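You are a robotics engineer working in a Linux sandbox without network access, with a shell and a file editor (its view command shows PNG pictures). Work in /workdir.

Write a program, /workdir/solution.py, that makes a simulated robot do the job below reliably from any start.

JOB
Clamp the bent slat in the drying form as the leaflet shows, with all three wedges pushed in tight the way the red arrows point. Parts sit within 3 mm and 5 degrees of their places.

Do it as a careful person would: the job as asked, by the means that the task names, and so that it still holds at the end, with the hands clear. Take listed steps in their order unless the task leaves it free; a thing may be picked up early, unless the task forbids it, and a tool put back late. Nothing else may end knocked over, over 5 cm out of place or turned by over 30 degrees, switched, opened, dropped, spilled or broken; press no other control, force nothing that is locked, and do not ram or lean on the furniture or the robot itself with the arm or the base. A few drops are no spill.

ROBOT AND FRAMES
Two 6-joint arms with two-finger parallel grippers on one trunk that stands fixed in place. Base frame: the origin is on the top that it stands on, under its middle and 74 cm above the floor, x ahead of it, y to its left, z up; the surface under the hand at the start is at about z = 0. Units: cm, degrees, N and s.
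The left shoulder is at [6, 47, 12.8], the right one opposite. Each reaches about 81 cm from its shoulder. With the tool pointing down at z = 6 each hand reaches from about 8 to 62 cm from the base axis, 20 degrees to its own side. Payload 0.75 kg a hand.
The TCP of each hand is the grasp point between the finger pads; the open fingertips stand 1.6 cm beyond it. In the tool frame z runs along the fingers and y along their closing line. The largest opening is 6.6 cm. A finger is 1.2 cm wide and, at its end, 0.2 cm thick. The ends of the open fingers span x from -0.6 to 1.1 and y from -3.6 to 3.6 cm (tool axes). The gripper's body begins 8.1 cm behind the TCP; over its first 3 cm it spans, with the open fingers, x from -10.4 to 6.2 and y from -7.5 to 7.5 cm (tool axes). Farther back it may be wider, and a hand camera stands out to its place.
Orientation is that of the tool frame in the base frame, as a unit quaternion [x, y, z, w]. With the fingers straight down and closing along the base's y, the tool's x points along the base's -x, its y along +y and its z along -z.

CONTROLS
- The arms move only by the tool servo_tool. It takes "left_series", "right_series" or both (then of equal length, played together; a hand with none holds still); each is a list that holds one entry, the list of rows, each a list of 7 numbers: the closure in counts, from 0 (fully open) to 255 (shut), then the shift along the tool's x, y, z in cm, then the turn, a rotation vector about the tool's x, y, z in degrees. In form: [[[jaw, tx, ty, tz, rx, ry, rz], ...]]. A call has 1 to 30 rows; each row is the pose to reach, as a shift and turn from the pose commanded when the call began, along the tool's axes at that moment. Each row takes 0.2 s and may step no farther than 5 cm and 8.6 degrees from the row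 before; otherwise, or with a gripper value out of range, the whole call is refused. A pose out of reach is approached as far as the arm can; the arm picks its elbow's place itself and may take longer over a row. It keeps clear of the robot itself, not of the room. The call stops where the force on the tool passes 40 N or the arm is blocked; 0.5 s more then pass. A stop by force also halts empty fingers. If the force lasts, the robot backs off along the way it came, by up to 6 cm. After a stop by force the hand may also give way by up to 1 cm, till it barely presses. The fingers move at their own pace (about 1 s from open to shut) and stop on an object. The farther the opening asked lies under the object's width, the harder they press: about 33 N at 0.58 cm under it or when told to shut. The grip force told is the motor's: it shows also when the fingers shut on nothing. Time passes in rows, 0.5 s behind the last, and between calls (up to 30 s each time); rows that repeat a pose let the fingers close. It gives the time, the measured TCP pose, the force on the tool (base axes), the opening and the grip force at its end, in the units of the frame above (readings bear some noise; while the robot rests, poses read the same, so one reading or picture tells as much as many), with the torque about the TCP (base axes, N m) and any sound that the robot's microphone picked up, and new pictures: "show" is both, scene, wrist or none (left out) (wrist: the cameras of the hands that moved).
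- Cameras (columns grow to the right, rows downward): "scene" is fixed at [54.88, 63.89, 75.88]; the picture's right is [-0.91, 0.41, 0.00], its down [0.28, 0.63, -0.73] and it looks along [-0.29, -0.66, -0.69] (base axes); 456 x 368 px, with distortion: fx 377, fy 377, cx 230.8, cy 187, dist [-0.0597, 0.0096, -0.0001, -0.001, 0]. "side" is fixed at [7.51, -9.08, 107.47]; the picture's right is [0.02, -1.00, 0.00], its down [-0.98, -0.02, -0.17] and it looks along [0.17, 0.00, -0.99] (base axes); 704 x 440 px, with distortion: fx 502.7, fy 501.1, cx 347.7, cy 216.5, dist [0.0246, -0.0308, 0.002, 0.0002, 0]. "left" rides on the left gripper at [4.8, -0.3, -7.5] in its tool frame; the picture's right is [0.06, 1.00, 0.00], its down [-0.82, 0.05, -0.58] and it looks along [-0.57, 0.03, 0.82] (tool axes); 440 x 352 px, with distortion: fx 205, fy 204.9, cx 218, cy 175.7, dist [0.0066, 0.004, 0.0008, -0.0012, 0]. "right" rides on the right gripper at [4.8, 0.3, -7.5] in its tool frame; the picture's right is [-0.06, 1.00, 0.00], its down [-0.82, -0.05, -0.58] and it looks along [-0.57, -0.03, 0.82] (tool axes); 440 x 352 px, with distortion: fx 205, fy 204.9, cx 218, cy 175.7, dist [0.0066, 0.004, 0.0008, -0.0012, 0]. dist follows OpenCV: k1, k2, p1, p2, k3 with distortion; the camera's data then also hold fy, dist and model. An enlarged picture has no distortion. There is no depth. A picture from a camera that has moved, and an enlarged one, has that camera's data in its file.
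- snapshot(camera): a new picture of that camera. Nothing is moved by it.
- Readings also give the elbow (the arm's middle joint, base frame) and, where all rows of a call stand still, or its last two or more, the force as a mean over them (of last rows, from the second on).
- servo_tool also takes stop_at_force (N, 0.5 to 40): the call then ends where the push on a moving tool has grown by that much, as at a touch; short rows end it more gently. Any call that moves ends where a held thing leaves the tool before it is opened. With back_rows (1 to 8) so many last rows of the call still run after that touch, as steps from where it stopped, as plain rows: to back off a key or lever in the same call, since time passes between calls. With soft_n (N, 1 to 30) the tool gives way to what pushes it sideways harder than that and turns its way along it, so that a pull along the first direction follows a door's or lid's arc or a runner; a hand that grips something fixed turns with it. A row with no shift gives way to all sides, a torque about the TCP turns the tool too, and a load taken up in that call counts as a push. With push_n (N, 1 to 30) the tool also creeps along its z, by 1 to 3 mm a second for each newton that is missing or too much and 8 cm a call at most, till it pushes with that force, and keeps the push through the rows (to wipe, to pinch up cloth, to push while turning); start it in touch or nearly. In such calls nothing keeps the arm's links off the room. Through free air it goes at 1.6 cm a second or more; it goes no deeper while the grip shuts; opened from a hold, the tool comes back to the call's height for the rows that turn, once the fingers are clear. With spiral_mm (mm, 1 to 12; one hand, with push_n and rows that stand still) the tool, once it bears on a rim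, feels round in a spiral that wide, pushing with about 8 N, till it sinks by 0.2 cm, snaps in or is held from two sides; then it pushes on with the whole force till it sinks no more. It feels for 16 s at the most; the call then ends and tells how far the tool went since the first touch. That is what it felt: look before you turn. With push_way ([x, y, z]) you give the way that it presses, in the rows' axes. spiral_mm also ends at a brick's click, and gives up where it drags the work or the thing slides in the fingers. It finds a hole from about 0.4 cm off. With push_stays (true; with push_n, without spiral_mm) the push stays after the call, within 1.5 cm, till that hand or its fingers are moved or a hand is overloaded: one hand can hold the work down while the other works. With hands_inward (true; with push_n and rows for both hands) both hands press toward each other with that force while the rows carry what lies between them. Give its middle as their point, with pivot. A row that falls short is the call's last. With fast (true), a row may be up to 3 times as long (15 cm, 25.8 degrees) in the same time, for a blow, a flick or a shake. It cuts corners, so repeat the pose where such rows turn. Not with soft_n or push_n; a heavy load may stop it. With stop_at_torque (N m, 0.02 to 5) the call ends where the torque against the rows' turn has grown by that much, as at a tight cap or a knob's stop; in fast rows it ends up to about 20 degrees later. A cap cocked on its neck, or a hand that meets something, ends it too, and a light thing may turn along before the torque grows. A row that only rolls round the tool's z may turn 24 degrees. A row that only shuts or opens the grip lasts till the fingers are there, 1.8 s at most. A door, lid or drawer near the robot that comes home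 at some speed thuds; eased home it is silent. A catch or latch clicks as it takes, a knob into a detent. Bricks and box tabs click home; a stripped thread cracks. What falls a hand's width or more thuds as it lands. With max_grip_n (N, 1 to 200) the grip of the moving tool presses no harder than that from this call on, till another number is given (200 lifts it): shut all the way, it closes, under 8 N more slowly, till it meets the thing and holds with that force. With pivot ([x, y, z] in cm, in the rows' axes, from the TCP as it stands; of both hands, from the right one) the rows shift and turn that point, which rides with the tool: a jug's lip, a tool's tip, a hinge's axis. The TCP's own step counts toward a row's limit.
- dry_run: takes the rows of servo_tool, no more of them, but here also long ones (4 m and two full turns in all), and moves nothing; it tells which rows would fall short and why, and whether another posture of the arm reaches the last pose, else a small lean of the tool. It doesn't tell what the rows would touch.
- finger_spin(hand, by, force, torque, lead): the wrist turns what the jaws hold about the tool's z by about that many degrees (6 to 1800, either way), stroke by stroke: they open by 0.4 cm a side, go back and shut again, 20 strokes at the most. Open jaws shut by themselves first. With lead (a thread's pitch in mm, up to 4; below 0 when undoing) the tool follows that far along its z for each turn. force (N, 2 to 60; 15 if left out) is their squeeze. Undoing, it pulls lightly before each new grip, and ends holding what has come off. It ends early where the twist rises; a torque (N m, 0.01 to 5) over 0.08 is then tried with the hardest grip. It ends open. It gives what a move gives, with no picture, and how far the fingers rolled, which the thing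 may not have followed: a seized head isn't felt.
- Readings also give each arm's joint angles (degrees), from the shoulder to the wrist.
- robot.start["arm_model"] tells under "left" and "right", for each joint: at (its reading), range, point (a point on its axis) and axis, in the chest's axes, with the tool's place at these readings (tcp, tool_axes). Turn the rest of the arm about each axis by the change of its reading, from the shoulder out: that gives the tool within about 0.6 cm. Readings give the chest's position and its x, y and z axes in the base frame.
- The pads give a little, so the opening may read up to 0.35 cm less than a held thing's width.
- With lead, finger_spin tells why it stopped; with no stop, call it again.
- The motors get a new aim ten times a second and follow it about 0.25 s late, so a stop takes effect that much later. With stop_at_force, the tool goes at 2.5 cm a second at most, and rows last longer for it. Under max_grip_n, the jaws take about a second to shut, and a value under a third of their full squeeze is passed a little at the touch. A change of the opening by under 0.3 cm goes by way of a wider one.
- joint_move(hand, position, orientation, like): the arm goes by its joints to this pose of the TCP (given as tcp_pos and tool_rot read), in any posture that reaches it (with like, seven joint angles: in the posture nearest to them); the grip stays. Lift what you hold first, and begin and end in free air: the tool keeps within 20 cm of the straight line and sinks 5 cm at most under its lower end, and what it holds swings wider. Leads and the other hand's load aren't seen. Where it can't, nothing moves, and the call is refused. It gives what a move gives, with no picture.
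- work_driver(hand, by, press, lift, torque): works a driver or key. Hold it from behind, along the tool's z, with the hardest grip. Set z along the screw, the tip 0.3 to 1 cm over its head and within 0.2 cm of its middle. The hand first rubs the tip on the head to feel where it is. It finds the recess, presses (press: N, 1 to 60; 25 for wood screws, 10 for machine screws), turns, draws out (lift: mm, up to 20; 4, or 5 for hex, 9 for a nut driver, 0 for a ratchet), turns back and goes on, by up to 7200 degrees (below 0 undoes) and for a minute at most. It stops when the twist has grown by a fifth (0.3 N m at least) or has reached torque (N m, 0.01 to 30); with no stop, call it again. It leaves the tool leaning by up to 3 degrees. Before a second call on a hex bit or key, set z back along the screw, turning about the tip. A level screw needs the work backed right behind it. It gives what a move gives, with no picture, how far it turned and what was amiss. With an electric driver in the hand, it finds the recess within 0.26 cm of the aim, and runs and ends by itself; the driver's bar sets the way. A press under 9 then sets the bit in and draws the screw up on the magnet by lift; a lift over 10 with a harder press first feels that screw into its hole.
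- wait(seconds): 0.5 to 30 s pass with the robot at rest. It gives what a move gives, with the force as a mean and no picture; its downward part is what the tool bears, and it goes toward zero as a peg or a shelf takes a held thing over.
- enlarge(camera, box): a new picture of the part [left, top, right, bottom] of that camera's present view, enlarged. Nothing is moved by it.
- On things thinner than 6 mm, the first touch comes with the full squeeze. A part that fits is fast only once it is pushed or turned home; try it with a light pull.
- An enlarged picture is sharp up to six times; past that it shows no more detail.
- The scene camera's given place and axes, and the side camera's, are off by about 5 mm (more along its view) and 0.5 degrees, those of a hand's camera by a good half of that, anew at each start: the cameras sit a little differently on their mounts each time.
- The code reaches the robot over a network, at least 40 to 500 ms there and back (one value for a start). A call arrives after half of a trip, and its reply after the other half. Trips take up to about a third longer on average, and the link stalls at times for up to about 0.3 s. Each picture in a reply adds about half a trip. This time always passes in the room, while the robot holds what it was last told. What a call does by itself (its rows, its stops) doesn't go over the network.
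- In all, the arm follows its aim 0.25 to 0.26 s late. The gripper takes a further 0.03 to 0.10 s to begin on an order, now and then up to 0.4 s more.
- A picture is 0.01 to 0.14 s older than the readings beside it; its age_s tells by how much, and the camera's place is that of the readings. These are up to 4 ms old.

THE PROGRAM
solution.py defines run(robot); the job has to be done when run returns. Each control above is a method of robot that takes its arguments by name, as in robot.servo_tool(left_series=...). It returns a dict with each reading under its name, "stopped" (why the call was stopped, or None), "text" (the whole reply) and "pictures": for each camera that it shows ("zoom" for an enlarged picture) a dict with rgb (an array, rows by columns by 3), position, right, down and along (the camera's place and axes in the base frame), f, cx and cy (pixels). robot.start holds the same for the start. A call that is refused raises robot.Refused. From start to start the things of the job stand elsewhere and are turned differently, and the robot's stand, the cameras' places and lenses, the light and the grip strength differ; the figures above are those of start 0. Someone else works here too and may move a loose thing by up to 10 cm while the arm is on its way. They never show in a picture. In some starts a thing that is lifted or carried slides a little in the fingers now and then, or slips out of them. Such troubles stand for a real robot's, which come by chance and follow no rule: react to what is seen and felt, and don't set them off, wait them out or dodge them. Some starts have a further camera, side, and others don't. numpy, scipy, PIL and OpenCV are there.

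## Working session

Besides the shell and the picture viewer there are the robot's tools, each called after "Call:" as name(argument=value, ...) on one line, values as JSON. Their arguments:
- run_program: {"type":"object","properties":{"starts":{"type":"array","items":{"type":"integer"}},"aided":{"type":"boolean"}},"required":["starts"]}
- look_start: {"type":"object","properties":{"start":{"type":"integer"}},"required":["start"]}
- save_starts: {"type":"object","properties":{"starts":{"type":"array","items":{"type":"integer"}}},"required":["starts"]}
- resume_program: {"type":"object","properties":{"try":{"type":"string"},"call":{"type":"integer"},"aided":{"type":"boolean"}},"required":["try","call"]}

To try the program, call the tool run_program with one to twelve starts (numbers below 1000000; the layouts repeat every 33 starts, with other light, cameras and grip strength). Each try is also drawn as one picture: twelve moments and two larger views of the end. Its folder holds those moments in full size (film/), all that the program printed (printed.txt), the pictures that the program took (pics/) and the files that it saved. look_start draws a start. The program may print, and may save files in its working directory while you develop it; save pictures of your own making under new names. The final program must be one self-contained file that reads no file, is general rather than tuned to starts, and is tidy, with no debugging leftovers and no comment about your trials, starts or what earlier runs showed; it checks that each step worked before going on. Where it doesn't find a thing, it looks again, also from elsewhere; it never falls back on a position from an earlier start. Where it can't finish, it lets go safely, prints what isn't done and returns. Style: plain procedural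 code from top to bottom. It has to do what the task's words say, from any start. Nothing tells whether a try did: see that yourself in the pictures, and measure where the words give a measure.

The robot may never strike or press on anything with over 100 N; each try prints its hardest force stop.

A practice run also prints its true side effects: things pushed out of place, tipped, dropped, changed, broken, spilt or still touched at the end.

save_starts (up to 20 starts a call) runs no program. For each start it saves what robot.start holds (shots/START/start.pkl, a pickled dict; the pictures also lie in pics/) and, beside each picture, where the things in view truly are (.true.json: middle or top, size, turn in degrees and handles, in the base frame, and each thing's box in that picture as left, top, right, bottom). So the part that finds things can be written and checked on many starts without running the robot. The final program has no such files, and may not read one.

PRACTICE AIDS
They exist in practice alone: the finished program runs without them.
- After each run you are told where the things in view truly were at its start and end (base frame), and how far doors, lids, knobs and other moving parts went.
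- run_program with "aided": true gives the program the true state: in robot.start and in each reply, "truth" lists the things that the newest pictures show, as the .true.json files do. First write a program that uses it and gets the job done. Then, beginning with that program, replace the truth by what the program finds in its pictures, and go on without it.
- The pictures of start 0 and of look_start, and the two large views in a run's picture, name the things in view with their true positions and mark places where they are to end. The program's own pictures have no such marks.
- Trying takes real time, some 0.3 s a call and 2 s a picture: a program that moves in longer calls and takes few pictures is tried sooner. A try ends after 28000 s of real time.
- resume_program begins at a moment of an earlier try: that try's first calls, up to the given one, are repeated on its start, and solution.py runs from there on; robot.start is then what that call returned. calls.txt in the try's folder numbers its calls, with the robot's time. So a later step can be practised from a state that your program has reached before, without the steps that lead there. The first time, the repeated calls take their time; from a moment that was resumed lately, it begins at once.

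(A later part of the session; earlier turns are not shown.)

```bash
cd /workdir && cat src/60_handling.py
```

```text
# ---------------------------------------------------------------- keeping track of the parts

SURVEY = {"right": [(16, -20, 29, 70, 15), (18, -24, 29, 130, 5), (25, -33, 30, 30, 12), (24, -52, 30, -20, 10),
                    (38, -46, 30, 0, 0), (42, -32, 30, 0, 0), (38, -17, 29, 10, 0)],
          "left": [(36, 12, 29, -20, 0), (40, 32, 30, 0, 0), (24, 36, 30, -10, 10), (20, 18, 29, -50, 15)]}
LOOK_ALIKES = {"slat": [pose(rot_x(180)), along_arc(2.5), along_arc(-2.5)], "block": [along_arc(2.5), along_arc(-2.5)],
               "dog": [pose(rot_y(180)), shift(0, 0, 1.6), shift(0, 0, -1.6)],
               "wedge": [shift(x, 0, 0) for x in (1.4, -1.4)]
               + [pose(rot_z(180 + k * WEDGE_ANGLE)) for k in (0, 2, -2)]}


def take_over(hand):
    """Gets the other arm out of this one's way."""
    park(OTHER[hand])


def nearest_hands(spot):
    return sorted(SHOULDER, key=lambda hand: norm(tool_pose(hand)[:2, 3] - spot[:2]))


def patch_around(spot, radius):
    return np.c_[circle(spot[:2], radius, 8), np.full(8, spot[2])]


def look_at(points, distance, unlike=(), skip=(), facing=None):
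    hand, tool = plan_look(points, distance, nearest_hands(points.mean(0)), unlike, skip, facing)
    take_over(hand)
    set_jaw(hand, FULL_OPENING)
    travel(hand, tool)
    return look(hand)


def survey(hand):
    take_over(hand)
    set_jaw(hand, FULL_OPENING)
    views = [look_from(hand, pose(pointing_down(yaw, tilt), position)) for *position, yaw, tilt in SURVEY[hand]]
    return [view for view in views if view]


def others_than(thing):
    return [other for other in WORLD["things"]
            if other is not thing and not any(other is held for held in WORLD["held"].values())]


def look_for(thing, radius=14, tries=3):
    """Seeks a part around where it was last known, from one side after another; tells whether it was found."""
    views, spot = [], thing["pose"][:3, 3] * [1, 1, 0]
    spot[2] = support_height(spot) + 1.5
    for _ in range(tries):
        views.append(look_at(patch_around(spot, radius / 2), 36 if thing["kind"] in BANDS else 29,
                             [view["tool"] for view in views], [thing]))
        found = search(views, thing["kind"], 1, spot, radius, others_than(thing), True) if len(views) > 1 else []
        if found and found[0]["trust"] > 0.36:
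            thing.update(found[0])
            return True
    return False


def forget(thing):
    WORLD["things"] = [other for other in WORLD["things"] if other is not thing]


def missing_kinds():
    return [kind for kind, count in NEEDED.items()
            for _ in range(count - sum(thing["kind"] == kind for thing in WORLD["things"]))]


def take_stock(views):
    """Finds the parts that aren't known, with more looks at doubtful ones and for missing ones."""
    spots = [np.array([x, y, 2.0]) for x, y in ((50, -14), (52, -38), (20, -52), (8, -12), (32, -27), (48, 6), (14, 8),
                                                (12, -30), (36, -52), (42, 38), (20, 26), (34, -5))]
    while True:
        doubtful = []
        for kind in dict.fromkeys(missing_kinds()):
            found = search(views, kind, missing_kinds().count(kind), known=WORLD["things"])
            WORLD["things"] += found
            doubtful += [thing for thing in found if thing["trust"] < 0.36]
        for thing in doubtful:
            if not look_for(thing, 5, 2):
                forget(thing)
        missing = [kind for kind in missing_kinds() if kind != "stand"]
        if not missing or not spots:
            return
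        for spot in spots[:6]:
            try:
                views = views + [look_at(patch_around(spot, 5), 27)]
            except Trouble as trouble:
                print("a look was left out:", trouble)
        spots = spots[6:]


def find_again(thing):
    thing["lost"] = False
    if not look_for(thing):
        forget(thing)
        take_stock(survey("right") + survey("left"))


def lies_as_known(views, thing, reach, height_spread=0.15):
    """Refines a part's pose from near views, trying it end for end and slid along too; false where it isn't there."""
    spread = [0.5, 0.5, height_spread, thing["loose"], thing["loose"], 4]
    placed, share = measure(views, thing, spread, reach)
    if share < 0.85:
        other = max((measure(views, {**thing, "pose": thing["pose"] @ change}, spread, reach)
                     for change in LOOK_ALIKES[thing["kind"]]), key=lambda fit: fit[1])
        placed, share = other if other[1] > share + 0.15 else (placed, share)
    merit, area = rate_poses(evidence(views, thing["kind"], (), placed[:3, 3], 15), thing["kind"], placed[None])
    there = share > 0.75 or share > (0.55 if thing["kind"] in BANDS else 0.7) and merit[0] > 0.05 * area[0]
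    if there:
        thing["pose"] = placed
    return there


def corners_of(thing):
    edges = SHAPES[thing["kind"]]["edges"]
    return apply(thing["pose"], edges[::len(edges) // 40, :3])


def with_close_up(view, *things):
    if things[0]["kind"] in BANDS:
        return [view]
    return [look_closely(view, np.vstack([corners_of(thing) for thing in things])) or view]


def align_on_form(view):
    """Sets a view's drift by the form that it shows, and gives it."""
    to_camera, form = inv(camera_pose(view)), form_pose()
    numbers, _, share, found = fit_edges(
        [view], "form", SHAPES["form"]["edges"], lambda trial, _: to_camera @ form @ twist(trial),
        np.zeros(6), np.diag(np.square([0.2, 0.2, 0.12, 0.2, 0.2, 0.3])), 0.45, WORLD["things"])
    if share > 0.72 and found > 25:
        view["drift"] = form @ twist(numbers) @ inv(form)
    return view["drift"]


# ---------------------------------------------------------------- picking up and putting down

def pick_up(thing, plan):
    """Grips and lifts a part; false where it turns out to lie otherwise than the plan assumes."""
    hand, grip, kind = plan["hand"], GRIPS[thing["kind"]][plan["grip"]], thing["kind"]
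    twin, planned = inv(thing["pose"]) @ plan["from"], thing["pose"]
    high = clear_of(kind, planned, plan["from"] @ grip["pose"], 4)
    take_over(hand)
    set_jaw(hand, FULL_OPENING if room_cost(hand, high, FULL_OPENING, obstacles()) < 1 else plan["opening"])
    travel(hand, high)
    if not lies_as_known(with_close_up(look(hand), thing), thing, 0.9):
        find_again(thing)
        return False
    change = untwist(inv(planned) @ thing["pose"])
    if norm(change[:3]) > 1.5 or norm(change[3:]) > 12:
        return False
    set_jaw(hand, plan["opening"])
    move(hand, clear_of(kind, thing["pose"], thing["pose"] @ twin @ grip["pose"]))
    if not lies_as_known(with_close_up(look(hand), thing), thing, 0.4):
        move(hand, above(tool_pose(hand), 4))
        find_again(thing)
        return False
    tool = thing["pose"] @ twin @ grip["pose"]
    settle(hand, clear_of(kind, thing["pose"], tool), 0.15)
    if feel_down(hand, tool, 0, 0.8, way_out(tool)) > 0.55 or settle(hand, tool, 0.12, tries=3) > 0.5:
        WORLD["shunned"].append((hand, tool))
        thing["lost"] = True
        raise Trouble(f"the fingers don't get round the {kind}")
    offset = untwist(inv(tool_pose(hand)) @ tool)
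    set_jaw(hand, 0)
    thing["pose"] = thing["pose"] @ twin
    thing["in_hand"] = twist(offset * [1, 0, 1, 0, 1, 0]) @ inv(grip["pose"])
    thing.update(width=grip["width"], came_from=thing["pose"])
    WORLD["held"][hand] = thing
    check_hold(hand)
    move(hand, above(tool_pose(hand), 3.5), 1.5)
    check_hold(hand)
    return True


def check_hold(hand):
    thing = WORLD["held"][hand]
    if not -0.75 < opening(hand) - thing["width"] < 0.5:
        raise Trouble(f"the {thing['kind']} isn't in the fingers as it should be")


def measure_in_hand(hand):
    """Sees how the part now sits in the fingers, where it may have slid down or swung; gives the view."""
    thing, view = WORLD["held"][hand], look(hand)
    check_hold(hand)
    start, tip = thing["in_hand"], shift(FINGERTIP)
    thing["pose"] = tool_pose(hand) @ start
    views, swing = with_close_up(view, thing), 6 if thing["kind"] in BANDS else 12

    def place(trial, seen):
        return tool_in_camera(seen, WORLD["calibration"]) @ tip @ twist(trial) @ inv(tip) @ start

    edges, covariance = SHAPES[thing["kind"]]["edges"], np.diag(np.square([0.3, 0.06, 0.3, 2, 4, 2]))
    fits = [fit_edges(views, thing["kind"], edges, place, np.r_[-slide * view["tool"][2, :3], 0, angle, 0], covariance,
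                      0.45)
            for slide, angle in itertools.product((0, 0.6, 1.2, 1.8), swing * np.arange(-2, 3))]
    numbers, _, share, found = max(fits, key=lambda fit: fit[2] * fit[3] ** 0.5 * (1 - 0.05 * norm(fit[0][:3])))
    if share < 0.68 or found < 15:
        raise Trouble(f"the {thing['kind']} can't be made out in the hand")
    thing["in_hand"] = tip @ twist(numbers) @ inv(tip) @ start
    thing["pose"] = tool_pose(hand) @ thing["in_hand"]
    return view


def tool_for(hand, placed):
    return placed @ inv(WORLD["held"][hand]["in_hand"])


def carry_over(hand, placed, height):
    """Brings the held part over a pose, and corrects for how it sits in the hand and how the form is seen."""
    travel(hand, above(tool_for(hand, placed), height))
    drift = align_on_form(measure_in_hand(hand))
    move(hand, above(tool_for(hand, drift @ placed), height))
    return drift


def lower(hand, placed, tolerance, point=(0, 0, 0), step=1.2):
    """Moves the held part to a pose in free air, exact to a tolerance at one of its points."""
    tool = tool_for(hand, placed)
    if move(hand, tool, step)["stopped"]:
        raise Trouble(f"the {WORLD['held'][hand]['kind']} met something on its way down")
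    settle(hand, tool, tolerance, apply(WORLD["held"][hand]["in_hand"], point), 4)
    check_hold(hand)


def sinks_to(hand, placed, beyond, allowed):
    """Lowers the held part by feel and tells whether it gets there; if it stops early, it may have slid in the hand."""
    if feel_down(hand, tool_for(hand, placed), beyond) < allowed:
        return True
    measure_in_hand(hand)
    return feel_down(hand, tool_for(hand, placed), beyond) < allowed


def touch_down(hand, placed, beyond=0.25):
    """Lowers the held part till it rests, which has to be about at this pose."""
    if not sinks_to(hand, placed, beyond, 0.9):
        raise Trouble(f"the {WORLD['held'][hand]['kind']} comes to rest too high")
    check_hold(hand)


def let_go(hand, placed):
    """Opens the fingers a little and draws them up and off; gives the part, now taken to be at that pose.

    From a leaning band they draw back first, since it rests on the lower finger.
    """
    thing, tool = WORLD["held"].pop(hand), tool_pose(hand)
    thing["pose"], thing["loose"] = placed, 1.0
    set_jaw(hand, thing["width"] + 0.7)
    if abs(tool[2, 1]) > 0.6:
        thing["pose"] = stood_up(thing["kind"], placed)
        move(hand, above(tool, 0.3, 6), 0.5, False)
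        tool = tool_pose(hand)
    height = clearing_height(thing["kind"], placed, tool)
    drive(hand, straight(tool, above(tool, height), 1.2) + straight(above(tool, height), above(tool, height, 4), 2))
    return thing


def put_down(hand, placed):
    """Stands the held part in an open place; gives the part."""
    aim = carry_over(hand, placed, 4.5) @ placed
    lower(hand, above(aim, 1.2), 0.12)
    touch_down(hand, aim)
    return let_go(hand, placed)


def withdraw(hand):
    """Raises a hand that is among the parts."""
    if tool_pose(hand)[2, 3] < 15:
        move(hand, above(tool_pose(hand), 6), 1.2, False)


def empty_hand(hand):
    """Puts back what a hand holds, by feel where its seat in the fingers can't be seen; gives that part."""
    thing = WORLD["held"][hand]
    if opening(hand) > 0.4:
        try:
            withdraw(hand)
            return put_down(hand, thing["came_from"])
        except Trouble as trouble:
            print("the part is put down by feel:", trouble)
    if opening(hand) > 0.4:
        withdraw(hand)
        travel(hand, above(tool_for(hand, thing["came_from"]), 6))
        feel_down(hand, tool_for(hand, thing["came_from"]), 0.25)
    return let_go(hand, tool_pose(hand) @ thing["in_hand"])


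# ---------------------------------------------------------------- pushing

def still_there(thing, stance):
    """A last look at a part from over the place where a push begins."""
    hand, tool = stance
    take_over(hand)
    set_jaw(hand, FULL_OPENING)
    travel(hand, above(tool, clearing_height(thing["kind"], thing["pose"], tool) + 2.5))
    view, seen = look(hand), dict(thing)
    align_on_form(view)
    return lies_as_known([view], seen, 0.5) and norm(seen["pose"][:3, 3] - thing["pose"][:3, 3]) < 0.6


def push(thing, stance, direction, start, end):
    """Pushes with shut fingertips from start to end along a direction, counted from the stance, or till the part
    bears; gives how far they got."""
    hand, tool = stance
    arm = WORLD["arms"][hand]
    behind = shift((start - 0.6) * direction) @ tool
    over = above(behind, clearing_height(thing["kind"], thing["pose"], behind))
    take_over(hand)
    set_jaw(hand, 0)
    travel(hand, over)
    settle(hand, over, 0.2)
    if feel_down(hand, behind, 0, 0.8) > 0.55 or settle(hand, behind, 0.15, tries=3) > 0.6:
        WORLD["shunned"].append((hand, tool))
        raise Trouble(f"the fingers don't get behind the {thing['kind']}")

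    def reached():
        return (apply(tool_pose(hand), FINGERTIP) - apply(tool, FINGERTIP)) @ direction

    for reach in np.arange(end - 0.55, start - 0.5, -0.7)[::-1]:
        move(hand, shift(reach * direction) @ tool, 0.4, False)
        if reached() < reach - 0.6:
            break
    strain = 0
    while reached() < end - 0.015 and strain < 0.6:
        before, step = reached(), np.clip(0.55 * (end - reached()), 0.025, 0.2)
        send(hand, [shift(step * direction) @ arm["command"]] * 2)
        strain += max(step - (reached() - before), 0.01)
    went = reached()
    thing["pose"] = shift(max(went - start, 0) * direction) @ thing["pose"]
    behind = shift((went - 0.6) * direction) @ tool
    move(hand, behind, 1.0, False)
    move(hand, above(behind, 6))
    return went


def shove_clear(thing):
    """Pushes a part that no grip fits round into the open, and finds it there."""
    stance, direction, length = plan_shove(thing)
    if still_there(thing, stance):
        push(thing, stance, direction, 0, length)
    find_again(thing)
```

```bash
cd /workdir && cat src/90_run.py; cat dev/build.sh
```

```text
# ---------------------------------------------------------------- the job
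# Places are given in the form's frame. A station is one hole with its arrow, dog and wedge.
# A wedge has taken up the play when its middle is abreast of its dog; driven on, it only levers the dog out.

STEPS = [("slat", None), ("block", None)] + [(kind, station) for kind in ("dog", "wedge") for station in range(3)]
SET_DOWN_GAP = {"slat": 4.3, "block": 3.1}
TIGHT = -0.08


def place_of(kind, station):
    if kind == "slat":
        return shift(ARC_CENTRE - np.mean(SLAT_RADII), 0, BOARD_TOP + SLAT_HEIGHT / 2)
    if kind == "block":
        return shift(ARC_CENTRE - np.mean(BLOCK_RADII), 0, BOARD_TOP + BLOCK_HEIGHT / 2)
    if kind == "dog":
        return shift(*HOLES[station], BOARD_TOP - PIN_LENGTH + DOG_LENGTH / 2)
    return wedge_place(station, 0, 0)


def wedge_place(station, short, gap):
    """A wedge with one face along the block, that far short of tight and that far off the block."""
    face = station_frame(STATIONS[station], BLOCK_RADII[1] + gap, BOARD_TOP + WEDGE_HEIGHT / 2)
    return face @ shift(0.22 - short, 0.875, 0) @ pose(rot_z(-WEDGE_ANGLE))


def arrow_direction(station):
    return (form_pose() @ station_frame(STATIONS[station], 0))[:3, 0]


def misplacement(thing, station):
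    """A part's shift and turn from its place, in that place's axes."""
    local = inv(form_pose() @ place_of(thing["kind"], station)) @ thing["pose"]
    error = min((untwist(local @ twin) for twin in SYMMETRIES[thing["kind"]]), key=lambda error: norm(error[3:]))
    return error * [1, 1, 1, 1, 1, thing["kind"] != "dog"]


def near_place(thing, station):
    """Whether a part is in its place or only wants a push to get there."""
    x, y, z, *tilt, yaw = misplacement(thing, station)
    if thing["kind"] == "dog":
        return np.hypot(x, y) < 0.4 and -0.9 < z < 0.35 and norm(tilt) < 4.5
    if thing["kind"] == "wedge":
        return -4 < x < 1.2 and abs(y) < 0.7 and abs(z) < 0.5 and norm(tilt) < 7 and abs(yaw) < 12
    return -SET_DOWN_GAP[thing["kind"]] - 1.2 < x < 0.5 and abs(y) < min(0.6 - 0.4 * x, 0.95) and abs(z) < 0.5 \
        and norm(tilt) < 4 and abs(yaw) < 7


def occupant(kind, station, among=None):
    among = WORLD["things"] if among is None else among
    return next((thing for thing in among if thing["kind"] == kind and near_place(thing, station)), None)


def look_on_form(things, unlike=(), facing=None):
    """Measures parts against the form, the first of which has to be seen; gives the view."""
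    kind, corners = things[0]["kind"], np.vstack([corners_of(thing) for thing in things])
    view = look_at(corners, 25 if kind in BANDS else 20, unlike, things, facing)
    align_on_form(view)
    views = with_close_up(view, *things)
    for thing in things:
        thing["loose"] = {"dog": 1.5, "wedge": 0.6}.get(thing["kind"], 0.4)
        thing["seen"] = lies_as_known(views, thing, 0.7, 0.3 if kind == "dog" else 0.06)
    return view


def inspect(thing, station):
    """Looks at a part on the form, if need be from a second side, and gives its misplacement."""
    view = look_on_form([thing])
    if not thing["seen"] or not near_place(thing, station):
        look_on_form([thing], [view["tool"]])
    if not thing["seen"] or not near_place(thing, station):
        thing["lost"] = True
        raise Trouble(f"the {thing['kind']} isn't seen at its place")
    return misplacement(thing, station)


def loose_parts(kind):
    """The parts of a kind that are still to be placed; where some lie on the form, only those."""
    loose = [thing for thing in WORLD["things"]
             if thing["kind"] == kind and not any(near_place(thing, k) for k in range(3))]
    return [thing for thing in loose if support_height(thing["pose"][:3, 3]) > 1] or loose


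def fetch(kind, goal):
    """Picks up the handiest loose part of a kind with a grip that suits the goal; gives hand and goal for that grip."""
    for _ in range(10):
        if not loose_parts(kind):
            raise Trouble(f"no {kind} is found")
        plans = [(plan_carry(thing, goal, False), thing) for thing in loose_parts(kind)]
        if min(plan["cost"] for plan, _ in plans) > 14:
            plans = [(plan_carry(thing, goal), thing) for thing in loose_parts(kind)]
        plan, thing = min(plans, key=lambda entry: entry[0]["cost"])
        if plan["cost"] == np.inf:
            shove_clear(thing)
        elif pick_up(thing, plan):
            if plan["final"]:
                return plan["hand"], plan["to"]
            put_down(plan["hand"], plan["to"])
    raise Trouble(f"the {kind} can't be picked up")


def bring_band(kind):
    """Stands the slat or the block on the board, a little before its place."""
    return put_down(*fetch(kind, form_pose() @ shift(-SET_DOWN_GAP[kind], 0, 0) @ place_of(kind, None)))


def bring_dog(station):
    """Leads a dog's pin into its hole, feeling round where it meets the rim, and lets it drop home."""
    hand, goal = fetch("dog", form_pose() @ place_of("dog", station))
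    drift = carry_over(hand, goal, PIN_LENGTH + 3.5)
    move(hand, above(tool_for(hand, drift @ goal), PIN_LENGTH + 2.0))
    seen = align_on_form(measure_in_hand(hand)) @ goal
    for x, y in ((0, 0), (0.3, 0), (0, 0.3), (-0.3, 0), (0, -0.3)):
        aim = shift(x, y, 0) @ seen
        for height in (1.4, 0.9, 0.5):
            lower(hand, above(aim, PIN_LENGTH + height), np.inf, step=0.4)
        if sinks_to(hand, above(aim, 0.7), 0, 0.6):
            measure_in_hand(hand)
            if (WORLD["held"][hand]["pose"] - aim)[2, 3] < PIN_LENGTH - 0.4:
                return let_go(hand, goal)
    raise Trouble("the dog's pin doesn't go into its hole")


def bring_wedge(station):
    """Lowers a wedge beside its dog and slides its thin end in between dog and block."""
    place = form_pose() @ wedge_place(station, 1.7, 0.19)
    hand, goal = fetch("wedge", place)
    entry, thin_end = form_pose() @ wedge_place(station, 4.1, 0.42) @ inv(place) @ goal, (3.2, 0, 0)
    drift = carry_over(hand, entry, 4.5)
    lower(hand, above(drift @ entry, 3.5), 0.1, thin_end)
    touch_down(hand, above(drift @ entry, 0.35), 0)
    lower(hand, above(drift @ entry, 0.35), 0.12, thin_end)
    lower(hand, above(drift @ goal, 0.25), np.inf, step=0.6)
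    touch_down(hand, drift @ goal, 0.1)
    return let_go(hand, goal)


def seat_band(thing):
    """Pushes the slat or the block home against what is behind it; tells whether it had to."""
    point = [-np.ptp(SLAT_RADII if thing["kind"] == "slat" else BLOCK_RADII) / 2, 0,
             1.3 - (SLAT_HEIGHT if thing["kind"] == "slat" else BLOCK_HEIGHT) / 2]
    covered = occupant("block", None) if thing["kind"] == "slat" else any(occupant("wedge", k) for k in range(3))
    home, doubted = form_pose() @ place_of(thing["kind"], None), False
    for rounds in range(5):
        error = inspect(thing, None)
        if error[0] > (-0.4 if occupant("dog", 1) else -0.2):
            thing["pose"] = home
        if covered or thing["pose"] is home:
            return rounds > 0
        spot, direction = apply(thing["pose"], point), form_pose()[:3, 0]
        stance = plan_push(thing, spot, direction, -error[0], nearest_hands(spot))
        doubted = not doubted and not still_there(thing, stance)
        if not doubted:
            push(thing, stance, direction, 0, 0.3 - error[0])
            thing["pose"] = home
    raise Trouble(f"the {thing['kind']} doesn't go home")


def wedge_excess(wedge, station):
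    """How far a wedge stands past tight, measured against its dog from two sides."""
    dog, poses, offsets = occupant("dog", station), [], []
    while dog and len(poses) < 4 and (len(offsets) < 2 or len(offsets) < 3 and np.ptp(offsets) > 0.06):
        poses.append(look_on_form([wedge, dog], poses, bearing(arrow_direction(station)) - 90)["tool"])
        if wedge["seen"] and dog["seen"]:
            foot = apply(dog["pose"], [0, 0, PIN_LENGTH - DOG_LENGTH / 2])
            offsets.append((wedge["pose"][:3, 3] - foot) @ arrow_direction(station))
    if not offsets or not near_place(wedge, station):
        wedge["lost"] = True
        raise Trouble("the wedge can't be measured against its dog")
    return np.median(offsets) - TIGHT


def seat_wedge(wedge, station):
    """Pushes a wedge along its arrow till it is tight, or eases it back from too far; tells whether it had to.

    The first push stops short. Later ones keep its stance and add what the pictures show to be missing.
    """
    way = 0
    for pushes in range(7):
        excess = wedge_excess(wedge, station)
        if abs(excess) < (0.05 if 0 < pushes < 4 else 0.075):
            return pushes > 0
        direction, length = -np.sign(excess) * arrow_direction(station), abs(excess)
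        if way != np.sign(excess):
            spot = apply(wedge["pose"], [np.sign(excess) * 3.2, 0, -0.2])
            stance = plan_push(wedge, spot, direction, length, nearest_hands(spot))
            way, went, length = np.sign(excess), 0, length - 0.3
        went = push(wedge, stance, direction, went, went + length)
    raise Trouble("the wedge doesn't come to be tight")


def see_to(kind, station):
    """Does one step of the leaflet or finds it done; tells whether anything had to be moved."""
    thing = occupant(kind, station)
    fresh = thing is None
    if fresh:
        thing = bring_band(kind) if kind in BANDS else bring_dog(station) if kind == "dog" else bring_wedge(station)
    if kind == "dog":
        thing["pose"] = form_pose() @ place_of(kind, station)
        inspect(thing, station)
        return fresh
    return (seat_band(thing) if kind in BANDS else seat_wedge(thing, station)) or fresh


def recover():
    """Frees the hands after a trouble and finds the parts whose whereabouts are in doubt."""
    for hand in SHOULDER:
        if hand in WORLD["held"]:
            empty_hand(hand)["lost"] = True
        withdraw(hand)
        WORLD["arms"][hand]["in_step"] = False
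    for thing in list(WORLD["things"]):
        if thing.get("lost") and any(thing is other for other in WORLD["things"]):
            find_again(thing)


def begin(robot):
    WORLD.clear()
    arms = {hand: {"command": read_pose(hand, robot.start), "bias": np.zeros(6), "jaw": FULL_OPENING, "in_step": False}
            for hand in SHOULDER}
    WORLD.update(robot=robot, reply=robot.start, arms=arms, things=[], held={}, shunned=[], form_found=False,
                 wall=np.inf,
                 calibration=np.r_[30.0, -5.0, np.zeros(26)], covariance=np.diag(CALIBRATION_SPREAD ** 2),
                 table_colours={hand: [] for hand in SHOULDER})
    WORLD["first_views"] = {hand: make_view(hand, robot.start["pictures"][hand], robot.start) for hand in SHOULDER}


def get_bearings():
    """Calibrates both arms on the form, and finds the leaflet and the parts."""
    views, WORLD["things"] = [], []
    for hand in ("right", "left"):
        take_over(hand)
        views += calibrate(hand)[:1]
        views += survey(hand)
        if hand == "right":
            WORLD["things"].append(find_leaflet(views))
            WORLD["wall"] = apply(WORLD["things"][0]["pose"], [LEAFLET_DEPTH + 2, 0, 0])[0]
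        for view in views:
            if view["hand"] == hand:
                calibrate_on_form(view)
    take_stock(views)


def clear_away():
    """Lets go of what is still held and parks both arms."""
    for hand in sorted(SHOULDER, key=lambda hand: hand not in WORLD["held"]):
        try:
            if hand in WORLD["held"]:
                empty_hand(hand)
            withdraw(hand)
            park(hand)
        except Exception as trouble:
            print(f"the {hand} arm isn't parked:", trouble)


def run(robot):
    """Goes through the leaflet's steps till one whole pass finds every part in its place."""
    begin(robot)
    oriented, left_to_do, troubles = False, list(STEPS), []
    for _ in range(14):
        try:
            recover()
            if not oriented:
                get_bearings()
                oriented = True
            elif set(missing_kinds()) - {"stand"}:
                take_stock(survey("right") + survey("left"))
            left_to_do, moved = list(STEPS), False
            for step in STEPS:
                moved |= see_to(*step)
                left_to_do.remove(step)
            if not moved:
                break
        except Exception as trouble:
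            print("trouble:", trouble)
            troubles.append((str(trouble), len(left_to_do)))
            if troubles.count(troubles[-1]) > 3:
                break
    clear_away()
    if left_to_do:
        names = [kind if station is None else f"{kind} {station + 1}" for kind, station in left_to_do]
        print("not done:", ", ".join(names))
    else:
        print("the slat is clamped")
#!/bin/bash
cd /workdir; cat src/*.py > solution.py
if [ -n "$1" ]; then cat dev/hook.py dev/$1 >> solution.py; fi
cat src/*.py > dev/sol.py; python3 -m py_compile solution.py
```

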